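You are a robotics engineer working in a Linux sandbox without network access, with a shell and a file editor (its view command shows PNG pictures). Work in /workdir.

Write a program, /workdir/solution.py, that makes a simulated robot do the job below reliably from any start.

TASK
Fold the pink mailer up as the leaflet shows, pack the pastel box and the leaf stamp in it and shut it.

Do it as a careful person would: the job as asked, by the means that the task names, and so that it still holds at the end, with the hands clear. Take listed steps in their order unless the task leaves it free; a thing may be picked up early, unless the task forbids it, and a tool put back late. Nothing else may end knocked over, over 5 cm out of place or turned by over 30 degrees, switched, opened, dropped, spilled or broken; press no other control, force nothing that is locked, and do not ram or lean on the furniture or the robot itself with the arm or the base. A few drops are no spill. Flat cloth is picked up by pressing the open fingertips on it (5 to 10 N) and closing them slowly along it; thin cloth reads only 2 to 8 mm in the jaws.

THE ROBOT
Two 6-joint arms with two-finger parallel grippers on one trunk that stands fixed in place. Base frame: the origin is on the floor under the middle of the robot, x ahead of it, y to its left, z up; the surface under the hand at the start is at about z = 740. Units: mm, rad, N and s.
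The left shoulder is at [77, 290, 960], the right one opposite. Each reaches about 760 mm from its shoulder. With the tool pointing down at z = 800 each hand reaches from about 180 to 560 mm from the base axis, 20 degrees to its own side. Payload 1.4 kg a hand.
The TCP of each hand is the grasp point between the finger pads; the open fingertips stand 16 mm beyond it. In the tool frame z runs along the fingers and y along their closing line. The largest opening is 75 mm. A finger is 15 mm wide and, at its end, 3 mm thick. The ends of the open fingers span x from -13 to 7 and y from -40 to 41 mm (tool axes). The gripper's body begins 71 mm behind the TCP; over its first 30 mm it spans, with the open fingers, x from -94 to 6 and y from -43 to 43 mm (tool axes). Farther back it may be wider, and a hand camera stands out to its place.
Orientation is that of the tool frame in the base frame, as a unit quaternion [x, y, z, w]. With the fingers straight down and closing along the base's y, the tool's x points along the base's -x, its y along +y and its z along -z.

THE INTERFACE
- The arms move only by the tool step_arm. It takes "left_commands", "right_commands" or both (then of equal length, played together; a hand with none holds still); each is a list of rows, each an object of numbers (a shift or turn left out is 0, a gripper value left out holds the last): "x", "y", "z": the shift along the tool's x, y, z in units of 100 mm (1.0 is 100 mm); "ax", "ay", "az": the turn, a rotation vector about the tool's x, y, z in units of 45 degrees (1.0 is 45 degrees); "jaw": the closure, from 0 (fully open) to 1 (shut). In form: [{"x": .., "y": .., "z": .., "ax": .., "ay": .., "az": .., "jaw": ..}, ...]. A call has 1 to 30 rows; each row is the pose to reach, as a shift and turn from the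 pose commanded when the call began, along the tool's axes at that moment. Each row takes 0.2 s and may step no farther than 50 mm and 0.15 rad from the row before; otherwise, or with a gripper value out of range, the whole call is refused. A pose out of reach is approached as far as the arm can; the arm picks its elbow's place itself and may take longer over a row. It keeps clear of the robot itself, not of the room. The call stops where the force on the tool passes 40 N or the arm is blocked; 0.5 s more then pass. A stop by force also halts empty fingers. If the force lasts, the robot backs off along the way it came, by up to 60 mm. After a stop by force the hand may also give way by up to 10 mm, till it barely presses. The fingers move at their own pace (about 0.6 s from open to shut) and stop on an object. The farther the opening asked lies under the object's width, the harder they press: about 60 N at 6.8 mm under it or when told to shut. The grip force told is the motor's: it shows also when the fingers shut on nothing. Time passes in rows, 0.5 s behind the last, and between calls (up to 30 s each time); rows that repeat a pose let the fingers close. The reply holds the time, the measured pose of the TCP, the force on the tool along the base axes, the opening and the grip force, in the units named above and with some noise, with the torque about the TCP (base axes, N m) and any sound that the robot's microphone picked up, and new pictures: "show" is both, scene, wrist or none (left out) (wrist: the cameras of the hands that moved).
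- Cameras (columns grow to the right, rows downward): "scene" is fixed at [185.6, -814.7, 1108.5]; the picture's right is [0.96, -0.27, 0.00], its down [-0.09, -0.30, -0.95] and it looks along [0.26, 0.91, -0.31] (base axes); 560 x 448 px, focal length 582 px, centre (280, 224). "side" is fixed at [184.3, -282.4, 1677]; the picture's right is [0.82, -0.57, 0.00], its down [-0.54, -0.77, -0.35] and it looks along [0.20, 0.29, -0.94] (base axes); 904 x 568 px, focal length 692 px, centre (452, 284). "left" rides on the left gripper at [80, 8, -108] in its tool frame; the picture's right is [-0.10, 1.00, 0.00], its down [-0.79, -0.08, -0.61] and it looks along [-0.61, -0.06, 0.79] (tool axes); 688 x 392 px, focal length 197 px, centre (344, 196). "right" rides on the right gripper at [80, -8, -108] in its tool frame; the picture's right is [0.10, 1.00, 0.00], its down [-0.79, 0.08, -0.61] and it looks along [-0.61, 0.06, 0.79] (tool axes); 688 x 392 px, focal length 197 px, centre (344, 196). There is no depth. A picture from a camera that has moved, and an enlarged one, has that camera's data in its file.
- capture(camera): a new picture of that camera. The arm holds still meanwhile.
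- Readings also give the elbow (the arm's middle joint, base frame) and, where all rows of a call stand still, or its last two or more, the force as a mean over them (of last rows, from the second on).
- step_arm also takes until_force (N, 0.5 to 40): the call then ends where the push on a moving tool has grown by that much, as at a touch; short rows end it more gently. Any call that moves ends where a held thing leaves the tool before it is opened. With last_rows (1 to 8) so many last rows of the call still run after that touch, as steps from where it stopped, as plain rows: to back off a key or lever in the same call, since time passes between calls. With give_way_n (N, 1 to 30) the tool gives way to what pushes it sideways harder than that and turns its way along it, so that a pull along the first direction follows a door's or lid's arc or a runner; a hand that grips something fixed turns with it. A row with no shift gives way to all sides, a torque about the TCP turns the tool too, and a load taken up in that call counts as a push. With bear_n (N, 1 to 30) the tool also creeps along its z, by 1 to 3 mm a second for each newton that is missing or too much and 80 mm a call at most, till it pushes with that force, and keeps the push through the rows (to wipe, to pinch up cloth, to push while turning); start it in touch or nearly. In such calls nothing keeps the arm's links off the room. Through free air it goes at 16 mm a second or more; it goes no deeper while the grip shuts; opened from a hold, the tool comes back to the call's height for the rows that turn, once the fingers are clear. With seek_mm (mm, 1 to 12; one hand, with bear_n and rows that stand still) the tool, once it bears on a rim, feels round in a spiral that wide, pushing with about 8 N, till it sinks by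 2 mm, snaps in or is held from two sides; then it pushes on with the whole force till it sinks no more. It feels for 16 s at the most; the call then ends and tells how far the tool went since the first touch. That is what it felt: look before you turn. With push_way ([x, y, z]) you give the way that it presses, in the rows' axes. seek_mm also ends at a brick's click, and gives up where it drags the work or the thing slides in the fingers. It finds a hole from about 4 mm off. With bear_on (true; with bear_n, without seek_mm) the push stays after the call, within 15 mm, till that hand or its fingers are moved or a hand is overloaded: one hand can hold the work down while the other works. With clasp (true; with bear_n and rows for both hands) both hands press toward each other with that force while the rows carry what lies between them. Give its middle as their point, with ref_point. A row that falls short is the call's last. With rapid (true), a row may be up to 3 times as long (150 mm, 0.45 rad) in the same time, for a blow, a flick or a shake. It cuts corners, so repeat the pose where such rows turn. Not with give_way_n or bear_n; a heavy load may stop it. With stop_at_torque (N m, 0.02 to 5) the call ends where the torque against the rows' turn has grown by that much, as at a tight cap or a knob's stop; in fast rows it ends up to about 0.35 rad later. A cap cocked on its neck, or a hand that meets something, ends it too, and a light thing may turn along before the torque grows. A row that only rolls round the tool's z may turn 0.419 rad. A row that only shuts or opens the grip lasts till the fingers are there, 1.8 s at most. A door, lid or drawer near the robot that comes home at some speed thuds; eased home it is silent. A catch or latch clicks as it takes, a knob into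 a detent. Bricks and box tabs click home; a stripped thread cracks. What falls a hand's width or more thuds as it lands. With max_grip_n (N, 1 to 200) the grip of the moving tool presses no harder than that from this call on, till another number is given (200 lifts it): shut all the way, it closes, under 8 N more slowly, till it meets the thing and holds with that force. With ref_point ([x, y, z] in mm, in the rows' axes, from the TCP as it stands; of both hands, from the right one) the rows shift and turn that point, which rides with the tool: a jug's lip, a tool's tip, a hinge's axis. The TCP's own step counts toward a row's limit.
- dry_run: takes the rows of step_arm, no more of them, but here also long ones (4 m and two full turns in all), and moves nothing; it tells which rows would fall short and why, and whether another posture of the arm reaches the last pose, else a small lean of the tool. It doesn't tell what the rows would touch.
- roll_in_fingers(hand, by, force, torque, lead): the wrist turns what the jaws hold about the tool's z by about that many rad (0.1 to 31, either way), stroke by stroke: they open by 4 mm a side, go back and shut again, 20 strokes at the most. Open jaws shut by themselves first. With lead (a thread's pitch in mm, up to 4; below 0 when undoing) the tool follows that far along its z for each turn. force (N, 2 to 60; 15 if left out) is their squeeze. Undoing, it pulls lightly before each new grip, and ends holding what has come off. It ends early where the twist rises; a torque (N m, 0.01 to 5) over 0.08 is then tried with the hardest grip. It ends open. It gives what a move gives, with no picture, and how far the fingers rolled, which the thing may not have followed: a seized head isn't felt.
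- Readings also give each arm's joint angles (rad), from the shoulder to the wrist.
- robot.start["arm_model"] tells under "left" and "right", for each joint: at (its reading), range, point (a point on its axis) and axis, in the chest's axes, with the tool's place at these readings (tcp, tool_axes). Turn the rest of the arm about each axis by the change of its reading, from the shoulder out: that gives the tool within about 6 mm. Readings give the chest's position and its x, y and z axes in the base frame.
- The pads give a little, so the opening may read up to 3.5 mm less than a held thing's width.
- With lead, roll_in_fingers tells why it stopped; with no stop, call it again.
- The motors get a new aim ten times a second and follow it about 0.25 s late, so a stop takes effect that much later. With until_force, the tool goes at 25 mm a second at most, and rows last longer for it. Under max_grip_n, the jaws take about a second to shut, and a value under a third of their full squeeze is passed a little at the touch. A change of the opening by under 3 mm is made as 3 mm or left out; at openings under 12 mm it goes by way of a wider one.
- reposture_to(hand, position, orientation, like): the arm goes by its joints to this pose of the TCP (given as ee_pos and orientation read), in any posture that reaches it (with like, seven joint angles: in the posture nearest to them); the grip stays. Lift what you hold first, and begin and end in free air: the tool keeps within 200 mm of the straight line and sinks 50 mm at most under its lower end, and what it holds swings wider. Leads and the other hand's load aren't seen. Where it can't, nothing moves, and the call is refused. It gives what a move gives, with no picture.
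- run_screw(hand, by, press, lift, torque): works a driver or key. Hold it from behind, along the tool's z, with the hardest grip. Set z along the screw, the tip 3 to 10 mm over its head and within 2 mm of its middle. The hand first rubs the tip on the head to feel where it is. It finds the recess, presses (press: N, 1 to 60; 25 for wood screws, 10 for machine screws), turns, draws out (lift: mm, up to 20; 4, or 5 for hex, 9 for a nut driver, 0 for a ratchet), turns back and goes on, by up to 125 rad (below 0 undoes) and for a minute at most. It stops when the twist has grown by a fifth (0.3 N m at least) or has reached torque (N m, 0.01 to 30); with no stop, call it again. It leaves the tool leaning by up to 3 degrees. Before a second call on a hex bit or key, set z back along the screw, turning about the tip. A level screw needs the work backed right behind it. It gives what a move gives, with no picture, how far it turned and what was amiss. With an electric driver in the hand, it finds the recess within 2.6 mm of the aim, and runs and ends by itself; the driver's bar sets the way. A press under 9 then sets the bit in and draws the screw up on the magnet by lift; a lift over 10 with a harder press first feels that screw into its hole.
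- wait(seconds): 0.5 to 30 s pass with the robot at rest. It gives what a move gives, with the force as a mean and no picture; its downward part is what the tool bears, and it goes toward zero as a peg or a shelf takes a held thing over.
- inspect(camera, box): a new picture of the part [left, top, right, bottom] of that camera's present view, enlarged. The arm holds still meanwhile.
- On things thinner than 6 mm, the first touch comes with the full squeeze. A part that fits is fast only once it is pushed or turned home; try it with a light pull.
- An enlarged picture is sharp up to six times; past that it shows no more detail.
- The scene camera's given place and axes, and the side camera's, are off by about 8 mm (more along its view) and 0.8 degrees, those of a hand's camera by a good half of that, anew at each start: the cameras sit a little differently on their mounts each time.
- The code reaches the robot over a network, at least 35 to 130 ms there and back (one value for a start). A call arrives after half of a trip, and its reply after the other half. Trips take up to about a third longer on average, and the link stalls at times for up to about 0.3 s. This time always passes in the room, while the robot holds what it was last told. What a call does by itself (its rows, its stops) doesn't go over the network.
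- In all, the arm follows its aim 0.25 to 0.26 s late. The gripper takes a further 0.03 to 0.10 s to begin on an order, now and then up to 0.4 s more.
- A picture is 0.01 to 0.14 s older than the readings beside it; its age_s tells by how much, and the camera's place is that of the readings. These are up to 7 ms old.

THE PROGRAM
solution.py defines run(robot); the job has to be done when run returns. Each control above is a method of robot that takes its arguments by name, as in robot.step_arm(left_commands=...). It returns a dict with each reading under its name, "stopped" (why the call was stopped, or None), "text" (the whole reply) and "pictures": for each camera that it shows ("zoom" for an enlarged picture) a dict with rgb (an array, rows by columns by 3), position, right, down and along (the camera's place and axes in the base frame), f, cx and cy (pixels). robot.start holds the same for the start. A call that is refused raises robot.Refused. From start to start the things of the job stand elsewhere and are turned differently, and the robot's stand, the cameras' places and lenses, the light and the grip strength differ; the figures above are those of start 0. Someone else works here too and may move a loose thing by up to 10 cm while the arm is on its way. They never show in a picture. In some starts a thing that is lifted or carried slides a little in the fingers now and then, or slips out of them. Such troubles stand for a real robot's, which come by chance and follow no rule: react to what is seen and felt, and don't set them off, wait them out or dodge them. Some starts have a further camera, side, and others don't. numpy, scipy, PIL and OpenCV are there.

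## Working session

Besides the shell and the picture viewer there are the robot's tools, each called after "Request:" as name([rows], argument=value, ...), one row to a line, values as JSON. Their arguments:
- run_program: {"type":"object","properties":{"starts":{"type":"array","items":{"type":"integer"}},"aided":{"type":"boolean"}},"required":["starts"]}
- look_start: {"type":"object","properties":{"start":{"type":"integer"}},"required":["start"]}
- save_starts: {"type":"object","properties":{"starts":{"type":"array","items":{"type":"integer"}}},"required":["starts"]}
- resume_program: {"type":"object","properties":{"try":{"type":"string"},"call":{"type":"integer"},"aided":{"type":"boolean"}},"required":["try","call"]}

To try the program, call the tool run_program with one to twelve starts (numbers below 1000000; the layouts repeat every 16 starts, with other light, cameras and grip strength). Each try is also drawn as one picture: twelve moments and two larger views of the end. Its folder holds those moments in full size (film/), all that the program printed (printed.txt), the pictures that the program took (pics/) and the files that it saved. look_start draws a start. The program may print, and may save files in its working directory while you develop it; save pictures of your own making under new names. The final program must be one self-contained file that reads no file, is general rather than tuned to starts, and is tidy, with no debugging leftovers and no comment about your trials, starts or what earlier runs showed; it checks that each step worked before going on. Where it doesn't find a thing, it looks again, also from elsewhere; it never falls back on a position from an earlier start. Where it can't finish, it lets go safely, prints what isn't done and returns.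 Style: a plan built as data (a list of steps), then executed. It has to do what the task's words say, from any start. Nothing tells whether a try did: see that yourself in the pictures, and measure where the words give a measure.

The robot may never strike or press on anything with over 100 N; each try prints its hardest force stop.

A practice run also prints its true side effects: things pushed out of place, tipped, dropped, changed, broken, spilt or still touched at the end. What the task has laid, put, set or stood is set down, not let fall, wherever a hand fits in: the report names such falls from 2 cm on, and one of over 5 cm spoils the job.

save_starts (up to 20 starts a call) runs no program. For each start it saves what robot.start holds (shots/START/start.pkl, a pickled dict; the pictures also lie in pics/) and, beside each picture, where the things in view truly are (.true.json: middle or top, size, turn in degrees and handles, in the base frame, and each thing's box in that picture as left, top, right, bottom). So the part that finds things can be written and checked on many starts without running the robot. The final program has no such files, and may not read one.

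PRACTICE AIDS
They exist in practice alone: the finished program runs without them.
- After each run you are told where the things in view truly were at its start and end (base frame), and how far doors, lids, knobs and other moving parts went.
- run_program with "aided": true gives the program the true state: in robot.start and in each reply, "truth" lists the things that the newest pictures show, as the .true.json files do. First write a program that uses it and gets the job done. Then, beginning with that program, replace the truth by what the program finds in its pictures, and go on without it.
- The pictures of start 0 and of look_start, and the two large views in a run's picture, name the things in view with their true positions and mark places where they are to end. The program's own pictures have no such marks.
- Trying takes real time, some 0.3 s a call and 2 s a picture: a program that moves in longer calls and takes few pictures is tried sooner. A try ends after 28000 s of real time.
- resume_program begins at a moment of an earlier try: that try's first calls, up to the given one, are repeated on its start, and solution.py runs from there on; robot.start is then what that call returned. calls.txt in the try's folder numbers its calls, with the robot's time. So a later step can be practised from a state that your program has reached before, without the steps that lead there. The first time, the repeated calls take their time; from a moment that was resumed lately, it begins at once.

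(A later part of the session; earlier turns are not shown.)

View /workdir/v/a.png

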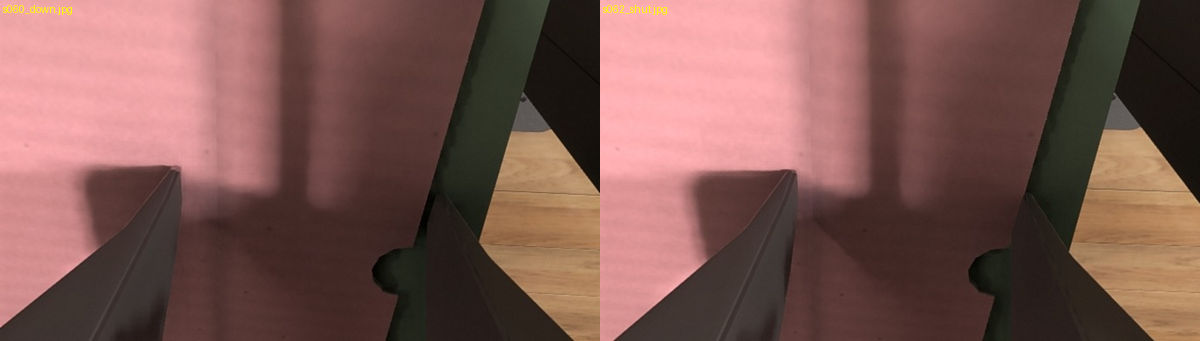

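```bash
cd /workdir; ls; ls runs | tail -5; cat build.py; cat dev/a_geom.py dev/b_arm.py
```

```text
build.py
dev
ex
old
pics
runs
shots
solution.py
start0
tools
v
017_start3
018_start3
019_start3
020_start3
021_start3
#!/usr/bin/env python3
"""build.py experiment.py [state.pkl]"""
import sys,glob,base64,zlib
src=''.join(open(f).read() for f in sorted(glob.glob('dev/[a-y]_*.py')))
blob=repr(base64.b64encode(zlib.compress(open(sys.argv[2],'rb').read())).decode()) if len(sys.argv)>2 else 'None'
open('solution.py','w').write(src+open('dev/z_dev.py').read()+open(sys.argv[1]).read()+f'\nRESUME={blob}\n')
compile(open('solution.py').read(),'s','exec')
import math
from dataclasses import astuple, dataclass

import cv2
import numpy as np
from scipy.optimize import least_squares
from scipy.spatial.transform import Rotation

# ----------------------------------------------------------------------------------------------
# Geometry (mm; angles in degrees unless they are joint angles)
# ----------------------------------------------------------------------------------------------
DEG = math.pi / 180
TABLE = 740.0
DOWN = np.diag([-1.0, 1.0, -1.0])
SIDE = {"left": 1, "right": -1}
HAND = {1: "left", -1: "right"}


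def vec(*values):
    return np.array(values, float)


def unit(v):
    return v / (np.linalg.norm(v, axis=-1, keepdims=True) + 1e-12)


def rot(v):
    """Rotation matrix of a rotation vector (rad)."""
    return cv2.Rodrigues(np.asarray(v, float))[0]


def rotvec(R):
    return Rotation.from_matrix(R).as_rotvec()


def rx(a):
    c, s = math.cos(a), math.sin(a)
    return np.array([[1, 0, 0], [0, c, -s], [0, s, c]])


def ry(a):
    c, s = math.cos(a), math.sin(a)
    return np.array([[c, 0, s], [0, 1, 0], [-s, 0, c]])


def rz(a):
    c, s = math.cos(a), math.sin(a)
    return np.array([[c, -s, 0], [s, c, 0], [0, 0, 1]])


def attitude(roll=0.0, ahead=0.0, left=0.0):
    """Tool axes: fingers down, their flared side turned `roll` to the left of straight ahead,
    then tilted so that the tips point `ahead` degrees forward and `left` degrees to the left."""
    return rot(vec(left, -ahead, 0) * DEG) @ rz(roll * DEG) @ DOWN


class Trouble(Exception):
    """A step cannot be finished."""


# ----------------------------------------------------------------------------------------------
# Arms
# ----------------------------------------------------------------------------------------------
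WRIST_TO_TCP = vec(44, 0, 166.8)
TCP_TO_TIP = vec(-1, 0, 16)
TIP_CORNER = vec(5.2, 0, 15.7)      # the corner of the shut fingers that their camera sees
JOINT_LOW = vec(-2.58, -1.53, 0.05, -1.535, 0.04, -2.055)
JOINT_HIGH = vec(3.0, 2.05, 3.05, 1.535, 3.1, 2.055)
PLAY = vec(0.2, 0.08, 0.08, 0.05, 0.1, 0.07) * DEG
FRICTION = vec(0.3, 0.95, 0.8, 0.55, 0.55, 0.5) * DEG
STIFFNESS = vec(80, 80, 80, 11, 10, 10)     # N m per rad
LENS = {"left": (vec(79.8, 7.8, -108.3), rot([-0.49557, -0.54752, 1.6019])),
        "right": (vec(79.8, -7.8, -108.3), rot([-0.53341, -0.48375, 1.41611]))}


def forward(side, q):
    """TCP pose at the joint angles q."""
    turn, pitch = rz(-side * q[0]), ry(q[1] + q[2] + q[3])
    wrist = rx(-side * (q[4] - math.pi / 2)) @ rz(-side * q[5])
    p = (vec(20, 0, 0) + ry(q[1]) @ vec(0, 0, 264) + ry(q[1] + q[2]) @ vec(-60, 0, 245)
         + pitch @ (vec(0, 0, 73.5) + wrist @ WRIST_TO_TCP))
    return vec(60, 300 * side, 960) + turn @ p, turn @ pitch @ wrist


def inverse(side, p, R):
    """Joint angles of a TCP pose, or None beyond the arm's length."""
    w = p - R @ WRIST_TO_TCP - vec(60, 300 * side, 960)
    heading = math.atan2(w[1], w[0])
    M = rz(-heading) @ R
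    pitch = math.atan2(M[0, 2], M[2, 2]) % (2 * math.pi)
    r, z = math.hypot(w[0], w[1]) - 20 - 73.5 * math.sin(pitch), w[2] - 73.5 * math.cos(pitch)
    fore = math.hypot(60, 245)
    c = (r * r + z * z - 264 ** 2 - fore ** 2) / (2 * 264 * fore)
    if abs(c) > 1:
        return None
    bend = math.acos(c)
    shoulder = math.atan2(r, z) - math.atan2(fore * math.sin(bend), 264 + fore * c)
    elbow = bend + math.atan2(60, 245)
    return vec(-side * heading, shoulder, elbow, pitch - shoulder - elbow,
               math.pi / 2 + side * math.asin(np.clip(M[1, 2], -1, 1)),
               -side * math.atan2(M[1, 0], M[1, 1]))


def strain(side, q, point, force):
    """How far the joints must be commanded beyond q for a point of the tool to push with `force`."""
    def place(q):
        p, R = forward(side, q)
        return p + R @ point
    if not force.any():
        return np.zeros(6)
    return np.array([(place(q + 1e-3 * e) - place(q)) @ force for e in np.eye(6)]) / STIFFNESS


def tip_depth(R, opening=0.0):
    """How far the lowest point of the fingertips lies under their middle."""
    return 5.0 * abs(R[2, 0]) + (1.5 + opening / 2) * abs(R[2, 1]) + 1 - abs(R[2, 2])


def sag(q):
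    """How much gravity loads each joint, as a share of the shoulder's full load."""
    upper, fore, hand = math.sin(q[1]), math.sin(q[1] + q[2] - 0.24), math.sin(q[1] + q[2] + q[3])
    return vec(0, 0.8 * upper + 0.45 * fore + 0.12 * hand, 0.45 * fore + 0.12 * hand, 0.24 * hand, 0, 0)


@dataclass
class Aim:
    """A waypoint of a hand. What is left out stays as it was."""
    p: np.ndarray = None        # the end of the working finger's pad
    R: np.ndarray = None
    gap: float = None           # between the pads
    push: np.ndarray = None     # N, at p
    finger: float = None        # which one works: -1 or 1 along the tool's y, 0 for their middle
    shut: bool = None           # the jaws squeeze what keeps them `gap` apart

    def after(self, last):
        aim = Aim(*(old if new is None else new for old, new in zip(astuple(last), astuple(self))))
        if self.p is None:
            aim.p = last.p + last.R[:, 1] * (aim.finger - last.finger) * last.gap / 2
        return aim

    def middle(self):
        return self.p - self.R[:, 1] * self.finger * self.gap / 2

    def towards(self, other, t):
        """The aim a share t of the way to another one."""
        start = Aim(finger=other.finger).after(self)
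        p, gap, push, finger = (a + t * (b - a) for a, b in (
            (start.p, other.p), (self.gap, other.gap), (self.push, other.push), (self.finger, other.finger)))
        R = self.R @ rot(t * rotvec(self.R.T @ other.R))
        return Aim(p + R[:, 1] * (finger - other.finger) * gap / 2, R, gap, push, finger, other.shut)


class Arm:
    """One arm. Poses are those of the middle of the fingertips, as they truly stand.

    `errors` holds what the readings leave out: joint offsets (6), the shift (3) and tilt (2) of
    the arm's foot, the shift (3) and turn (3) of the camera on its mount, and the joints' sag."""

    SPREAD = np.r_[[3.0] * 6, 8, 8, 4, 0.4, 0.4, [4.0] * 3, [0.5] * 3, 0.6]

    def __init__(self, name):
        self.name, self.side = name, SIDE[name]
        self.errors = np.zeros(18)
        self.friction = FRICTION.copy()
        self.droop = np.zeros(6)
        self.way = np.zeros(6)       # the way each joint last moved, -1 to 1
        self.trim = np.zeros(6)      # extra joint command found by settling
        self.q = self.sent = self.aim = self.wanted = None

    def foot(self, errors):
        tilt = rot(vec(errors[9], errors[10], 0) * DEG)
        base = vec(60, 300 * self.side, 919)
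        return base - tilt @ base + errors[6:9], tilt

    def tip_at(self, q, way, errors):
        p, R = forward(self.side, q + (errors[:6] + errors[17] * sag(q)) * DEG - PLAY * way)
        shift, tilt = self.foot(errors)
        return shift + tilt @ (p + R @ TCP_TO_TIP), tilt @ R

    def lens_at(self, q, way, errors):
        p, R = self.tip_at(q, way, errors)
        place, axes = LENS[self.name]
        return p + R @ (place - TCP_TO_TIP + errors[11:14]), R @ rot(errors[14:17] * DEG) @ axes

    def tip(self):
        return self.tip_at(self.q, self.way, self.errors)

    def joints_for(self, p, R):
        shift, tilt = self.foot(self.errors)
        q = inverse(self.side, tilt.T @ (p - R @ TCP_TO_TIP - shift), tilt.T @ R)
        if q is None:
            return None
        q = q - self.errors[:6] * DEG
        return q - self.errors[17] * sag(q) * DEG

    def room(self, p, R):
        """How far (rad) a pose is from the nearest joint limit or from a stretched elbow."""
        q = self.joints_for(p, R)
        return -1.0 if q is None else min((q - JOINT_LOW).min(), (JOINT_HIGH - q).min(), q[2] - 0.4)

    def read(self, reply):
        q = np.delete(np.array(reply[self.name + "_joint angles"], float), 2)
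        self.q, self.width = q, reply[self.name + "_gripper_width"]
        self.force = np.array(reply[self.name + "_ft_force"], float)

    def command(self, aim):
        """The row to send for an aim: it leads each joint by its friction and by the push."""
        if self.room(aim.middle(), aim.R) < -0.1:
            raise Trouble(f"the {self.name} hand cannot reach {np.round(aim.p)}")
        q = self.joints_for(aim.middle(), aim.R)
        step = (q - self.wanted) / (0.12 * DEG)
        way = np.clip(self.way + step, -1, 1)
        self.trim *= np.exp(-np.abs(step) / 30) * (np.abs(way - self.way) < 0.5)
        self.way, self.wanted, self.aim = way, q, aim
        return self.lead()

    def lead(self):
        aim = self.aim
        q = (self.wanted + self.way * (self.friction + PLAY) + self.droop + self.trim
             + strain(self.side, self.wanted, TCP_TO_TIP + vec(0, aim.finger * aim.gap / 2, 0), aim.push))
        return *forward(self.side, np.clip(q, JOINT_LOW, JOINT_HIGH)), 0.0 if aim.shut else aim.gap

    def lag(self):
        return self.wanted + self.way * PLAY - self.q

    def learn_friction(self, ways, lags):
        """Correct the lead from how far the joints lagged after moves in free air."""
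        for j in range(6):
            A = np.c_[ways[:, j], np.ones(len(ways))]
            more, bias = np.linalg.solve(A.T @ A + np.eye(2), A.T @ lags[:, j])
            self.friction[j] += more
            self.droop[j] += bias

    def recentre(self):
        """After new errors: the same joint angles now mean another pose."""
        self.aim = Aim(*self.tip_at(self.wanted, np.zeros(6), self.errors), finger=0).after(self.aim)


class Rig:
    """Both arms and the cameras."""

    def __init__(self, robot):
        self.robot = robot
        self.arms = {name: Arm(name) for name in SIDE}
        self.heard = ""
        self.take(robot.start)
        for arm in self.arms.values():
            arm.aim = Aim(*arm.tip(), arm.width, np.zeros(3), 0, False)

    def call(self, control, **arguments):
        return getattr(self.robot, control)(**arguments)

    def take(self, reply):
        self.reply = reply
        self.heard += str(reply.get("sound") or "")
        for arm in self.arms.values():
            arm.read(reply)
        return reply

    def anchor(self, name, aim=None):
        """Go to an aim by the joints, which also makes the commanded pose known."""
        arm = self.arms[name]
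        arm.aim = (aim or Aim(*arm.tip(), push=np.zeros(3), finger=0)).after(arm.aim)
        arm.wanted = arm.joints_for(arm.aim.middle(), arm.aim.R)
        arm.way, arm.trim = np.zeros(6), np.zeros(6)
        arm.sent = p, R = arm.lead()[:2]
        self.take(self.call("reposture_to", hand=name, position=p.tolist(),
                            orientation=Rotation.from_matrix(R).as_quat().tolist(),
                            like=np.insert(arm.wanted, 2, 0.0).tolist()))

    def move(self, paths, speed=30.0, hold=0, **options):
        """Run each hand through its aims, at `speed` mm a row. Two hands pass theirs together."""
        paths = {n: p if isinstance(p, list) else [p] for n, p in paths.items()}
        rows = {n: [] for n in paths}
        legs = max(len(p) for p in paths.values())
        for leg in range(legs):
            ends = {n: (self.arms[n].aim, (p[leg] if leg < len(p) else Aim()).after(self.arms[n].aim))
                    for n, p in paths.items()}
            count = math.ceil(max(max(np.linalg.norm(b.middle() - a.middle()) / speed,
                                      np.linalg.norm(rotvec(a.R.T @ b.R)) / min(0.1, speed * 0.012),
                                      np.linalg.norm(b.push - a.push) / 4, 1) for a, b in ends.values()))
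            shares = list(np.arange(1, count + 1) / count)
            if leg == legs - 1 and speed > 12:
                shares[-1:] = [1 - 0.45 / count, 1 - 0.15 / count, 1.0]
            for n, (a, b) in ends.items():
                rows[n] += [self.arms[n].command(a.towards(b, t)) for t in shares]
        return self.play({n: r + r[-1:] * hold for n, r in rows.items()}, **options)

    def play(self, rows, **options):
        """Send commanded TCP poses, halving steps that are too long for one row."""
        k, last = 0, {n: self.arms[n].sent for n in rows}
        while k < len(next(iter(rows.values()))):
            turns = {n: rotvec(last[n][1].T @ rows[n][k][1]) for n in rows}
            if any(np.linalg.norm(rows[n][k][0] - last[n][0]) > 48
                   or np.linalg.norm(turns[n]) > 0.145 for n in rows):
                for n in rows:
                    rows[n].insert(k, ((last[n][0] + rows[n][k][0]) / 2,
                                       last[n][1] @ rot(turns[n] / 2), rows[n][k][2]))
            else:
                last, k = {n: rows[n][k] for n in rows}, k + 1
        size = math.ceil(k / math.ceil(k / 30))
        for first in range(0, k, size):
            commands = {}
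            for n in rows:
                (p0, R0), part = self.arms[n].sent, rows[n][first:first + size]
                commands[n + "_commands"] = [
                    dict(zip(("x", "y", "z", "ax", "ay", "az", "jaw"),
                             map(float, (*(R0.T @ (p - p0) / 100), *(rotvec(R0.T @ R) / (45 * DEG)),
                                         np.clip(1 - opening / 75, 0, 1)))))
                    for p, R, opening in part]
                self.arms[n].sent = part[-1][:2]
            reply = self.take(self.call("step_arm", **commands, **options))
            if reply["stopped"] or "out of reach" in reply["text"]:
                raise Trouble(reply["stopped"] or "a pose is out of reach")
        return self.reply

    def miss(self, name):
        arm = self.arms[name]
        return arm.tip()[0] - arm.aim.middle()

    def settle(self, *names, within=0.8):
        """In free air, take out what is left between the wanted and the measured joint angles."""
        for _ in range(4):
            late = [self.arms[n] for n in names if np.linalg.norm(self.miss(n)) > within]
            if not late:
                return
            for arm in late:
                lag = arm.lag()
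                off = np.abs(lag) > 0.07 * DEG
                back = off & (lag * arm.way < 0)
                arm.trim = np.where(back, -np.sign(lag) * 0.15 * arm.friction,
                                    arm.trim + off * np.clip(lag, -DEG, DEG))
                arm.way = np.where(back, np.sign(lag), arm.way)
            self.play({arm.name: [arm.lead()] for arm in late})
```

```bash
cd /workdir; cat dev/c_pic.py dev/d_flat.py
```

```text
# ----------------------------------------------------------------------------------------------
# Pictures
# ----------------------------------------------------------------------------------------------
PINK, GREEN = vec(0.35, 0.0), vec(-0.13, -0.21)     # log(R/G), log(B/G) in neutral light


def sample(image, xy):
    return cv2.remap(image, xy[..., 0].astype(np.float32), xy[..., 1].astype(np.float32),
                     cv2.INTER_LINEAR, borderMode=cv2.BORDER_CONSTANT, borderValue=0)


def chroma(rgb):
    logs = np.log(rgb + 4)
    return logs[..., [0, 2]] - logs[..., 1:2]


def colour_cast(rgb):
    """The shift of chroma that best explains a picture as pink card on the green top."""
    smooth = cv2.GaussianBlur(rgb.astype(np.float32), (0, 0), 1.2)
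    ab = chroma(smooth)[(smooth.max(-1) > 50) & (smooth.max(-1) < 245)]
    counts = np.histogram2d(ab[:, 0], ab[:, 1], 200, [[-1, 1], [-1, 1]])[0].astype(np.float32)
    counts = cv2.GaussianBlur(counts, (0, 0), 1.5)
    shifts = np.stack(np.meshgrid(np.arange(-0.2, 0.3, 0.005), np.arange(-0.2, 0.2, 0.005)), -1)
    score = np.prod([sample(counts, (shifts + c)[..., ::-1] * 100 + 99.5) + 1
                     for c in (PINK, GREEN)], axis=0)
    return shifts.reshape(-1, 2)[score.argmax()]


class Picture:
    """A picture with its camera's pose, and masks of what is pink card and green top."""

    def __init__(self, data, cast, camera):
        self.camera, self.rgb = camera, data["rgb"]
        self.p = np.array(data["position"], float)
        U, _, V = np.linalg.svd(np.array([data["right"], data["down"], data["along"]], float).T)
        self.R, self.f, self.c = U @ V, data["f"], vec(data["cx"], data["cy"]) - 0.5
        self.smooth = cv2.GaussianBlur(self.rgb.astype(np.float32), (0, 0), 0.7)
        self.smooth *= np.exp(-vec(cast[0], 0, cast[1])).astype(np.float32)
        self.ab, self.light = chroma(self.smooth), self.smooth.max(-1)
        a, b = self.ab[..., 0], self.ab[..., 1]
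        self.pink = (a > 0.2) & (a < 0.8) & (np.abs(b) < 0.14) & (self.light > 35)
        self.green = (a < -0.02) & (a > -0.3) & (b < -0.09) & (b > -0.35) & (self.light > 20)

    def project(self, X, p=None, R=None):
        Y = (X - (self.p if p is None else p)) @ (self.R if R is None else R)
        return self.c + self.f * Y[..., :2] / np.maximum(Y[..., 2:], 1)

    def on_plane(self, xy, z):
        rays = np.concatenate([(xy - self.c) / self.f, np.ones(xy.shape[:-1] + (1,))], -1) @ self.R.T
        return self.p + rays * ((z - self.p[2]) / rays[..., 2:])

    def from_above(self, image, corner, size, step, z):
        """`image` laid on the plane at height z: rows go along x and columns along y."""
        x, y = np.meshgrid(corner[0] + step * np.arange(size[0]),
                           corner[1] + step * np.arange(size[1]), indexing="ij")
        X = np.stack([x, y, np.full_like(x, z, float)], -1)
        xy = np.where(((X - self.p) @ self.R[:, 2] > 5)[..., None], self.project(X), -9)
        return sample(image.astype(np.float32), np.clip(xy, -9, 3000))

    def rims(self, xy, normal, reach):
        """Along each normal, the offset (px) of the nearest step from pink out to green."""
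        t = np.arange(-reach - 3, reach + 3.01, 0.5)
        line = np.clip(xy[:, None] + normal[:, None] * t[None, :, None], -9, 3000)
        pink, green = (sample(m.astype(np.float32), line) > 0.5 for m in (self.pink, self.green))
        red = sample(self.smooth[..., 0] - 1.05 * self.smooth[..., 1], line)
        slope, t = red[:, 5:-7] - red[:, 7:-5], t[6:-6]
        score = slope * (pink[:, :-12] & green[:, 12:]) * (1 - 0.5 * np.abs(t) / (reach + 1))
        return peak(score, slope, t)


def peak(score, curve, t):
    """Per row: where (in t) the score is highest, refined on the curve, and whether it is > 0."""
    i, k = np.arange(len(score)), score.argmax(1)
    before, after = curve[i, np.maximum(k - 1, 0)], curve[i, np.minimum(k + 1, len(t) - 1)]
    bend = np.minimum(before - 2 * curve[i, k] + after, -1e-6)
    return t[k] + (t[1] - t[0]) * np.clip(0.5 * (before - after) / bend, -1, 1), score[i, k] > 0


def along_edges(outline, step=4.0, spare=1.5):
    """Points along a closed outline, with the direction of their edge."""
    points, ways = [], []
    for a, b in zip(outline, np.roll(outline, -1, 0)):
        length = np.linalg.norm(b - a)
        if length > 2 * spare + 1:
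            n = max(1, int(length / step))
            for t in (np.arange(n) + 0.5) / n:
                points.append(a + (b - a) * (spare + t * (length - 2 * spare)) / length)
                ways.append((b - a) / length)
    return np.array(points), np.array(ways)


# ----------------------------------------------------------------------------------------------
# The flat blank: finding it, and calibrating the cameras and the arms on its outline
# ----------------------------------------------------------------------------------------------
# The mailer's frame: origin on the table under the middle of its floor, u to the lid, v to the left.
CARD = 3.0
HALF_OUTLINE = [
    (-101.7, 0), (-103.2, 5.5), (-107.2, 9.5), (-112.5, 11), (-112.5, 85.6), (-110.7, 85.6),
    (-109, 108), (-95, 133), (-58, 133), (-54.8, 130), (-54.8, 92), (-53, 92), (-53, 150.3),
    (-49, 150.3), (-46, 215.7), (-9.5, 215.7), (-8, 218.5), (8, 218.5), (9.5, 215.7), (46, 215.7),
    (49, 150.3), (53, 150.3), (53, 92), (54.8, 92), (54.8, 130), (58, 133), (95, 133), (109, 108),
    (110.7, 85.6), (112.7, 85.6), (112.7, 78), (115, 78), (116.5, 88), (122, 100), (131, 110),
    (143, 120), (157.5, 129.5), (188, 129.5), (206, 78), (212.7, 78), (212.7, 73), (245, 73),
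    (253.5, 71.3), (260.7, 66.5), (265.5, 59.4), (267.2, 51)]
OUTLINE = np.array(HALF_OUTLINE + [(u, -v) for u, v in HALF_OUTLINE[:0:-1]])
RIM, RIM_WAY = along_edges(OUTLINE)
MAP_CORNER, MAP_STEP, MAP_SIZE = (-100, -700), 4.0, (300, 350)


def find_blank(pictures, near=None):
    """Rough pose (x, y, turn) of the flat blank, and the share of it that was seen to fit."""
    votes = sum(p.from_above(p.pink * 1.0 - p.green, MAP_CORNER, MAP_SIZE, MAP_STEP, TABLE + CARD)
                for p in pictures).clip(-1, 1)
    best = (-1, None)
    for turn in np.arange(-90, 91, 3) if near is None else near[2] + np.arange(-12, 13, 2):
        shape = np.zeros((151, 151), np.float32)
        corners = OUTLINE @ rz(turn * DEG)[:2, :2].T / MAP_STEP + 75
        cv2.fillPoly(shape, [np.int32(np.round(corners[:, ::-1]))], 1)
        ring = cv2.dilate(shape, np.ones((11, 11))) - shape
        score = cv2.filter2D(votes, -1, shape - ring, borderType=cv2.BORDER_CONSTANT)
        score /= shape.sum() + ring.sum()
        i, j = np.unravel_index(score.argmax(), score.shape)
        if score[i, j] > best[0]:
            best = score[i, j], vec(MAP_CORNER[0] + i * MAP_STEP, MAP_CORNER[1] + j * MAP_STEP, turn)
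    return best[1], best[0]


def fit_camera(picture, pose, reaches=(25, 15, 8, 5, 3, 3)):
    """The camera pose that lays the outline of the flat blank (at `pose`) on the picture.
    Returns place, axes, the weight matrix of the fit and the number of points that agree."""
    turn = rz(pose[2] * DEG)
    X = np.c_[RIM, np.zeros(len(RIM))] @ turn.T + vec(pose[0], pose[1], 0)
    way = np.c_[RIM_WAY, np.zeros(len(RIM))] @ turn.T
    out = np.cross([0, 0, 1], way)
    p, R = picture.p, picture.R
    for reach in reaches:
        X[:, 2] = TABLE + np.where(((p - X) * out).sum(1) > 0, 0.3, CARD - 0.3)
        xy = picture.project(X, p, R)
        normal = unit(picture.project(X + way, p, R) - xy) @ [[0, -1], [1, 0]]
        normal *= np.sign(((picture.project(X + out, p, R) - xy) * normal).sum(1))[:, None]
        offset, seen = picture.rims(xy, normal, reach)
        seen &= (X - p) @ R[:, 2] > 20
        if seen.sum() < 30:
            return p, R, np.zeros((6, 6)), 0
        found = (xy + normal * offset[:, None])[seen]

        def gaps(d):
            return ((picture.project(X[seen], p + d[:3], rot(d[3:] * DEG) @ R) - found)
                    * normal[seen]).sum(1)

        for _ in range(4):
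            r = gaps(np.zeros(6))
            J = np.array([gaps(0.01 * e) - r for e in np.eye(6)]).T / 0.01
            weight = 1 / (1 + (r / max(0.5, reach / 4)) ** 2)
            H = J.T @ (J * weight[:, None])
            d = -np.linalg.solve(H + 0.01 * np.eye(6), J.T @ (weight * r))
            p, R = p + d[:3], rot(d[3:] * DEG) @ R
    return p, R, H, int((np.abs(r) < 1).sum())


def placed(pose):
    """Origin and axes of the mailer's frame at a pose (x, y, turn)."""
    return vec(pose[0], pose[1], TABLE), rz(pose[2] * DEG)


def camera_on_blank(picture, near):
    """The camera's place and axes in the frame of the flat blank, or None."""
    pose, share = find_blank([picture], near)
    if share < 0.2:
        return None
    p, R, weights, agree = fit_camera(picture, pose)
    if agree < 90 or np.linalg.eigvalsh(weights)[0] < (0.1 if picture.camera in SIDE else 0):
        return None
    origin, axes = placed(pose)
    return axes.T @ (p - origin), axes.T @ R


def fingertip_ray(picture, name):
    """The direction (camera axes) of the shut fingers' tip, from an enlarged picture of it over
    the card; None if it isn't clear."""
    axes = LENS[name][1]
    red = cv2.GaussianBlur(picture.smooth[..., 0] - picture.smooth[..., 1], (0, 0), 1.2)
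    card, finger = cv2.dilate(red, np.ones((17, 17))), cv2.erode(red, np.ones((17, 17)))
    dark = (red < 15) | ((finger < 15) & (red < (card + finger) / 2))
    dark = cv2.morphologyEx((dark & ~picture.green).astype(np.uint8), cv2.MORPH_OPEN, np.ones((7, 7)))
    count, labels, stats, _ = cv2.connectedComponentsWithStats(dark)
    if count < 2:
        return None
    y, x = np.nonzero(labels == 1 + stats[1:, cv2.CC_STAT_AREA].argmax())
    rays = np.c_[(np.c_[x, y] - picture.c) / picture.f, np.ones(len(x))] @ axes.T
    outward, across = (rays[:, :2] / rays[:, 2:]).T
    cap = across[outward > outward.max() - 0.012]
    if not 0.02 < np.ptp(cap) < 0.06:
        return None
    return unit(axes.T @ vec(outward.max(), cap.mean(), 1))


def fit_arms(arms, pose, views, rays, touches):
    """Both arms' errors and the blank's pose, from views (hand, joints, way, camera place, axes),
    fingertip rays by hand, and touches on the card (hand, joints, way).
    Returns the pose and each view's misfit at the fingertips (mm)."""
    def errors(x, name):
        return x[3:].reshape(2, -1)[0 if name == "left" else 1]

    def view_gaps(x):
        origin, axes = placed(x[:3])
        rows = []
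        for name, q, way, p, R in views:
            place, lens = LENS[name]
            p0, R0 = arms[name].lens_at(q, way, errors(x, name))
            at_tip = origin + axes @ p - p0 + (axes @ R - R0) @ lens.T @ (TCP_TO_TIP - place)
            rows.append(np.r_[at_tip / 0.5, rotvec(axes @ R @ R0.T) / (0.12 * DEG)])
        return np.array(rows)

    def gaps(x):
        rows = [view_gaps(x).ravel(), x[3:] / np.tile(Arm.SPREAD, 2)]
        for name, ray in rays.items():
            e, (place, lens) = errors(x, name), LENS[name]
            rows.append(np.cross(rot(e[14:17] * DEG) @ lens @ ray, TIP_CORNER - place - e[11:14]) / 0.2)
        for name, q, way in touches:
            p, R = arms[name].tip_at(q, way, errors(x, name))
            rows.append([(p[2] - tip_depth(R) - TABLE - CARD) / 0.15])
        return np.concatenate(rows)

    x = least_squares(gaps, np.r_[pose, arms["left"].errors, arms["right"].errors], max_nfev=8).x
    x = least_squares(gaps, x, loss="soft_l1", f_scale=2.0, max_nfev=15).x
    for name, arm in arms.items():
        arm.errors = errors(x, name)
    return x[:3], 0.5 * np.linalg.norm(view_gaps(x)[:, :3], axis=1)
```

```bash
cd /workdir; cat dev/h_job.py dev/z_dev.py ex/12.py; cat tools/show.py tools/lib.py
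```

```text
# ----------------------------------------------------------------------------------------------
# The job
# ----------------------------------------------------------------------------------------------
# Looks at the flat blank for the left hand (mirrored for the right one):
# fingertips ahead of, beside and above the blank's middle; roll, tilt ahead, tilt inwards.
SURVEY = [(60, 90, 150, 0, 0, 0), (20, 30, 110, -45, 20, 10), (-10, -10, 130, -90, 5, 25),
          (-20, 60, 70, -100, -10, 5), (30, 20, 120, -125, 15, 10), (90, 30, 80, -20, 25, 30),
          (100, 90, 140, 35, 15, 10), (60, 130, 70, 10, -10, 20), (0, 70, 190, -60, 0, 30)]


class Job:
    def __init__(self, robot):
        self.rig = Rig(robot)
        self.arms = self.rig.arms
        self.casts = {name: colour_cast(data["rgb"]) for name, data in robot.start["pictures"].items()}
        self.scene = robot.start["pictures"]["scene"]
        self.scene = Picture(self.scene, self.casts["scene"], "scene")
        self.pose = None

    # ---- looking ------------------------------------------------------------------------------
    def picture(self, camera, around=None, radius=0.0):
        """A new picture with its camera's calibrated pose, enlarged around a point if given."""
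        if around is None:
            data = self.rig.call("capture", camera=camera)["pictures"][camera]
        else:
            x, y = self.scene.project(around)
            r = radius * self.scene.f / np.linalg.norm(around - self.scene.p)
            rows, columns = self.scene.rgb.shape[:2]
            box = np.clip([x - r, y - 0.8 * r, x + r, y + 0.8 * r], 0, [columns, rows] * 2)
            data = self.rig.call("inspect", camera=camera, box=[int(v) for v in box])["pictures"]["zoom"]
        picture = Picture(data, self.casts[camera], camera)
        if camera in self.arms:
            arm = self.arms[camera]
            place, axes = LENS[camera]
            arm.q = inverse(arm.side, picture.p - picture.R @ axes.T @ place, picture.R @ axes.T)
            picture.p, picture.R = arm.lens_at(arm.q, arm.way, arm.errors)
        else:
            picture.p, picture.R = self.scene.p, self.scene.R
        return picture

    def rest_pose(self, name):
        side = SIDE[name]
        return Aim(vec(290, side * 330, 1000), attitude(-side * 30, 15), 0.0, np.zeros(3), 0, False)

    def rest(self, *names):
        self.rig.move({n: self.rest_pose(n) for n in names or SIDE}, speed=40)

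    def calibrate(self):
        for name in SIDE:
            self.rig.anchor(name)
        self.rest()
        pose, share = find_blank([self.picture("scene")])
        views = []
        for name, side in SIDE.items():
            arm, lags = self.arms[name], []
            for ahead, beside, above, roll, forth, inwards in SURVEY:
                R = attitude(side * roll, forth, -side * inwards)
                p = vec(max(pose[0] + ahead, 300), pose[1] + side * beside, TABLE + above)
                while arm.room(p, R) < 0.08:
                    p += 0.1 * (vec(330, side * 170, p[2]) - p)
                    R = R @ rot(0.05 * rotvec(R.T @ attitude(-side * 40, 10, -side * 10)))
                self.rig.move({name: Aim(p, R)}, speed=40)
                picture = self.picture(name)
                seen = camera_on_blank(picture, pose)
                lags.append((arm.way.copy(), arm.lag()))
                if seen:
                    views.append((name, arm.q, arm.way.copy(), *seen))
            arm.learn_friction(*map(np.array, zip(*lags)))
            self.note("friction", arm.friction / DEG * 10, arm.droop / DEG * 10)
            self.rest(name)
        self.pose, misfit = fit_arms(self.arms, pose, views, {}, [])
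        self.note("pose", self.pose, misfit, *[a.errors for a in self.arms.values()])
        picture = self.picture("scene", vec(self.pose[0] + 50, self.pose[1], TABLE), 290)
        on_blank = camera_on_blank(picture, pose)
        rays, touches = {}, []
        for name, side in SIDE.items():
            arm = self.arms[name]
            arm.recentre()
            R = attitude(-side * 45, 8, -side * 8)
            spot = max((self.at(u, v, 0) for u in (-30, 0, 30) for v in (0, side * 40, side * 110)),
                       key=lambda p: min(arm.room(p, R), 0.3) - 0.001 * np.linalg.norm(p - self.at(0, 0, 0)))
            self.rig.move({name: [Aim(spot + vec(0, 0, 90), R), Aim(spot + vec(0, 0, 25))]})
            data = self.rig.call("inspect", camera=name, box=[290, 150, 400, 215])["pictures"]["zoom"]
            ray = fingertip_ray(Picture(data, self.casts[name], name), name)
            if ray is not None:
                rays[name] = ray
            self.rig.move({name: Aim(spot + vec(0, 0, -9))}, speed=6)
            seen = camera_on_blank(self.picture(name), self.pose)
            self.note("touch", name, ray, arm.tip()[0] - spot, seen is not None)
            touches.append((name, arm.q, arm.way.copy()))
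            if seen:
                views.append((name, arm.q, arm.way.copy(), *seen))
            self.rig.move({name: [Aim(spot + vec(0, 0, 90)), self.rest_pose(name)]}, speed=40)
        self.pose, misfit = fit_arms(self.arms, self.pose, views, rays, touches)
        self.note("pose", self.pose, misfit, *[a.errors for a in self.arms.values()])
        origin, axes = placed(self.pose)
        self.scene.p, self.scene.R = origin + axes @ on_blank[0], axes @ on_blank[1]
        for arm in self.arms.values():
            arm.recentre()

    def note(self, *words):
        pass

    def at(self, u, v, z):
        origin, axes = placed(self.pose)
        return origin + axes @ vec(u, v, z)

    def turned(self, roll=0.0, ahead=0.0, left=0.0):
        return rz(self.pose[2] * DEG) @ attitude(roll, ahead, left)


# ======== development harness ========
import pickle, time, os, traceback
from PIL import Image
np.set_printoptions(precision=1, suppress=True, linewidth=220)
LOG = open("log.txt", "w")
def log(*w):
    print(*[round(x, 2) if isinstance(x, float) else x for x in w], file=LOG, flush=True)
Job.note = lambda self, *w: log(f"[{self.rig.n}]", *w)
def _call(self, control, **a):
    self.n += 1
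    r = getattr(self.robot, control)(**a)
    odd = [l for l in r.get('text', '').split('\n') if not l.startswith(('t:', 'left_', 'right_', 'chest', 'truth')) and 'joints allow' not in l]
    if odd and control in ('step_arm', 'reposture_to', 'wait'): log(f'[{self.n}] TEXT', ' / '.join(odd)[:500])
    return r
Rig.n = 0
Rig.call = _call
def save(job, tag):
    r, job.rig.robot = job.rig.robot, None
    rep, job.rig.reply = job.rig.reply, None
    d = dict(job.__dict__); d['rig'] = dict(job.rig.__dict__); d['arms'] = {n: dict(a.__dict__) for n, a in job.arms.items()}
    for a in d['arms'].values(): a['aim'] = astuple(a['aim'])
    d['rig'].pop('arms'); d['scene'] = {k: v for k, v in job.scene.__dict__.items() if k in ('p', 'R', 'f', 'c', 'rgb', 'camera')}
    pickle.dump(d, open(f"st_{tag}_{job.rig.n}.pkl", "wb"))
    job.rig.robot, job.rig.reply = r, rep
def load(robot, blob):
    import base64, zlib
    d = pickle.loads(zlib.decompress(base64.b64decode(blob)))
    job = Job.__new__(Job); job.__dict__.update(d)
    job.rig = Rig.__new__(Rig); job.rig.__dict__.update(d['rig']); job.rig.robot = robot
    job.arms = job.rig.arms = {n: Arm(n) for n in SIDE}
    for n in SIDE:
        a = d['arms'][n]; a['aim'] = Aim(*a['aim']) if 'aim' in a else Aim(*a['goal'], a['opening'], np.zeros(3), 0, False)
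        job.arms[n].__dict__.update(a)
    job.scene = Picture.__new__(Picture); job.scene.__dict__.update(d['scene'])
    return job
SHORT = {'front wall': 'F', 'back wall': 'B', 'lid': 'L', 'tuck flap': 'T', 'front ear': 'fe', 'back ear': 'be', 'outer wall': 'o', 'wall top': 't', 'inner wall': 'i', 'lid wing': 'w'}
def truth_line(r):
    out = []
    for t in r.get('truth') or []:
        n = t['name'].replace('pink mailer ', '')
        if 'now' in t:
            if abs(t['now']) < 0.5: continue
            s = n[0] if n.startswith(('left', 'right')) else ''
            out.append(f"{s}{SHORT[n.replace('left ', '').replace('right ', '')]}={t['now']:.1f}")
        elif n == 'pink mailer': out.insert(0, 'M%d,%d,%d %d t%d' % (*t['centre'], t['yaw'] + 90, t['tilt']))
    return ' '.join(out[:1] + sorted(out[1:]))
def local(job, name):
    o, a = placed(job.pose); return a.T @ (job.arms[name].tip()[0] - o)
def snap(job, tag, cam='scene', at=(0, 0, 40), half=150):
    """Enlarged picture of a fixed camera (or a hand's picture), saved under a tag, and the truth logged."""
    if cam in SIDE:
        r = job.rig.call('capture', camera=cam); im = r['pictures'][cam]['rgb']
    else:
        P = job.fixed[cam]; d = job.at(*at) - P['position']; z = d @ P['along']
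        x = P['cx'] + P['f'] * (d @ P['right']) / z; y = P['cy'] + P['f'] * (d @ P['down']) / z; q = half * P['f'] / z; H, W = P['shape']
        r = job.rig.call('inspect', camera=cam, box=[int(max(0, x - q)), int(max(0, y - q * H / W)), int(min(W, x + q)), int(min(H, y + q * H / W))]); im = r['pictures']['zoom']['rgb']
    Image.fromarray(im).save(f"s{job.rig.n:03d}_{tag}.jpg", quality=92)
    job.note(tag, truth_line(r), '| L', local(job, 'left'), 'R', local(job, 'right'))
def run(robot):
    if RESUME: job = load(robot, RESUME)
    else:
        job = Job(robot)
        job.fixed = {c: {**{k: np.array(v) for k, v in p.items() if k != 'rgb'}, 'shape': p['rgb'].shape[:2]} for c, p in robot.start['pictures'].items() if c not in SIDE}
    try: experiment(job)
    except Exception: log(traceback.format_exc()); print(traceback.format_exc()[-400:])
def step(job,tag,moves,speed=3,**k):
    r=job.rig.move(moves,speed=speed,**k)
    job.note(tag,truth_line(r),'| L',local(job,'left'),'R',local(job,'right'),*[(job.arms[n].force,job.arms[n].width) for n in moves][0], r.get('sound') or '')
    return r
def zoom(job,tag,name='right',box=(270,130,420,215)):
    r=job.rig.call('inspect',camera=name,box=list(box)); Image.fromarray(r['pictures']['zoom']['rgb']).save(f"s{job.rig.n:03d}_{tag}.jpg",quality=92)
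def fpose(p,R,op,sgn,F=None):
    """pose of the hand whose finger on side sgn (tool y) has its pad's end at p"""
    return p-R@vec(0,sgn*op/2,0),R,op,F
def flocal(job,name,sgn):
    o,a=placed(job.pose); p,R=job.arms[name].tip(); return a.T@(p+R@vec(0,sgn*job.arms[name].width/2,0)-o)
def way(job,*v): return placed(job.pose)[1]@vec(*v)
def experiment(job):
    g=job.rig; at=job.at; T=job.turned; W=lambda *v: way(job,*v); h='right'; v=-25
    pin=vec(-41,v,3)
    def lean(a):
        e=vec(-51.6-61*math.cos(a*DEG),v,1+61*math.sin(a*DEG))-pin
        return T(90,-math.degrees(math.atan2(e[2],-e[0])),0),np.linalg.norm(e)
    g.move({h:[Aim(at(-41,v,70),T(90,2,0),75,finger=-1),Aim(at(-41,v,8))]}); g.settle(h)
    step(job,'down',{h:[Aim(at(*pin),T(90,4,0)),Aim(push=W(0,0,-16))]}); job.note(flocal(job,h,1),flocal(job,h,-1)); zoom(job,'down',box=(220,110,460,240))
    step(job,'shut',{h:Aim(gap=71.5,shut=True)},hold=5,max_grip_n=10); job.note(flocal(job,h,1),flocal(job,h,-1),g.reply[h+'_gripper_force']); zoom(job,'shut',box=(220,110,460,240))
    for a in (5,10,15,20,30,40,50,60):
        R,w=lean(a)
        step(job,f'a{a}',{h:Aim(at(*pin),R,w,W(0,0,-22))},speed=3); job.note(flocal(job,h,1),flocal(job,h,-1))
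        if a>6 and 'F=' not in truth_line(g.reply): return
    step(job,'open',{h:Aim(gap=75,shut=False)},hold=3,max_grip_n=200)
    r=g.call('wait',seconds=5); job.note('wait',truth_line(r))
    save(job,'up')
import sys,glob,os
sys.path.append('tools'); from mont import mont
# show.py [cols] [width] [pattern] [rundir]
cols=int(sys.argv[1]) if len(sys.argv)>1 else 4; w=int(sys.argv[2]) if len(sys.argv)>2 else 400
pat=sys.argv[3] if len(sys.argv)>3 else 's*.jpg'
d=sys.argv[4] if len(sys.argv)>4 else max(glob.glob('runs/*'),key=lambda x:int(os.path.basename(x).split('_')[0]))
F=sorted(f for p in pat.split(',') for f in glob.glob(d+'/'+p))
mont(F,'v/a.png',cols,w,[os.path.basename(f) for f in F]); print(d,len(F))
import glob
exec(''.join(open(f).read() for f in sorted(glob.glob('/workdir/dev/[a-y]_*.py'))))
np.set_printoptions(precision=2, suppress=True, linewidth=200)
```

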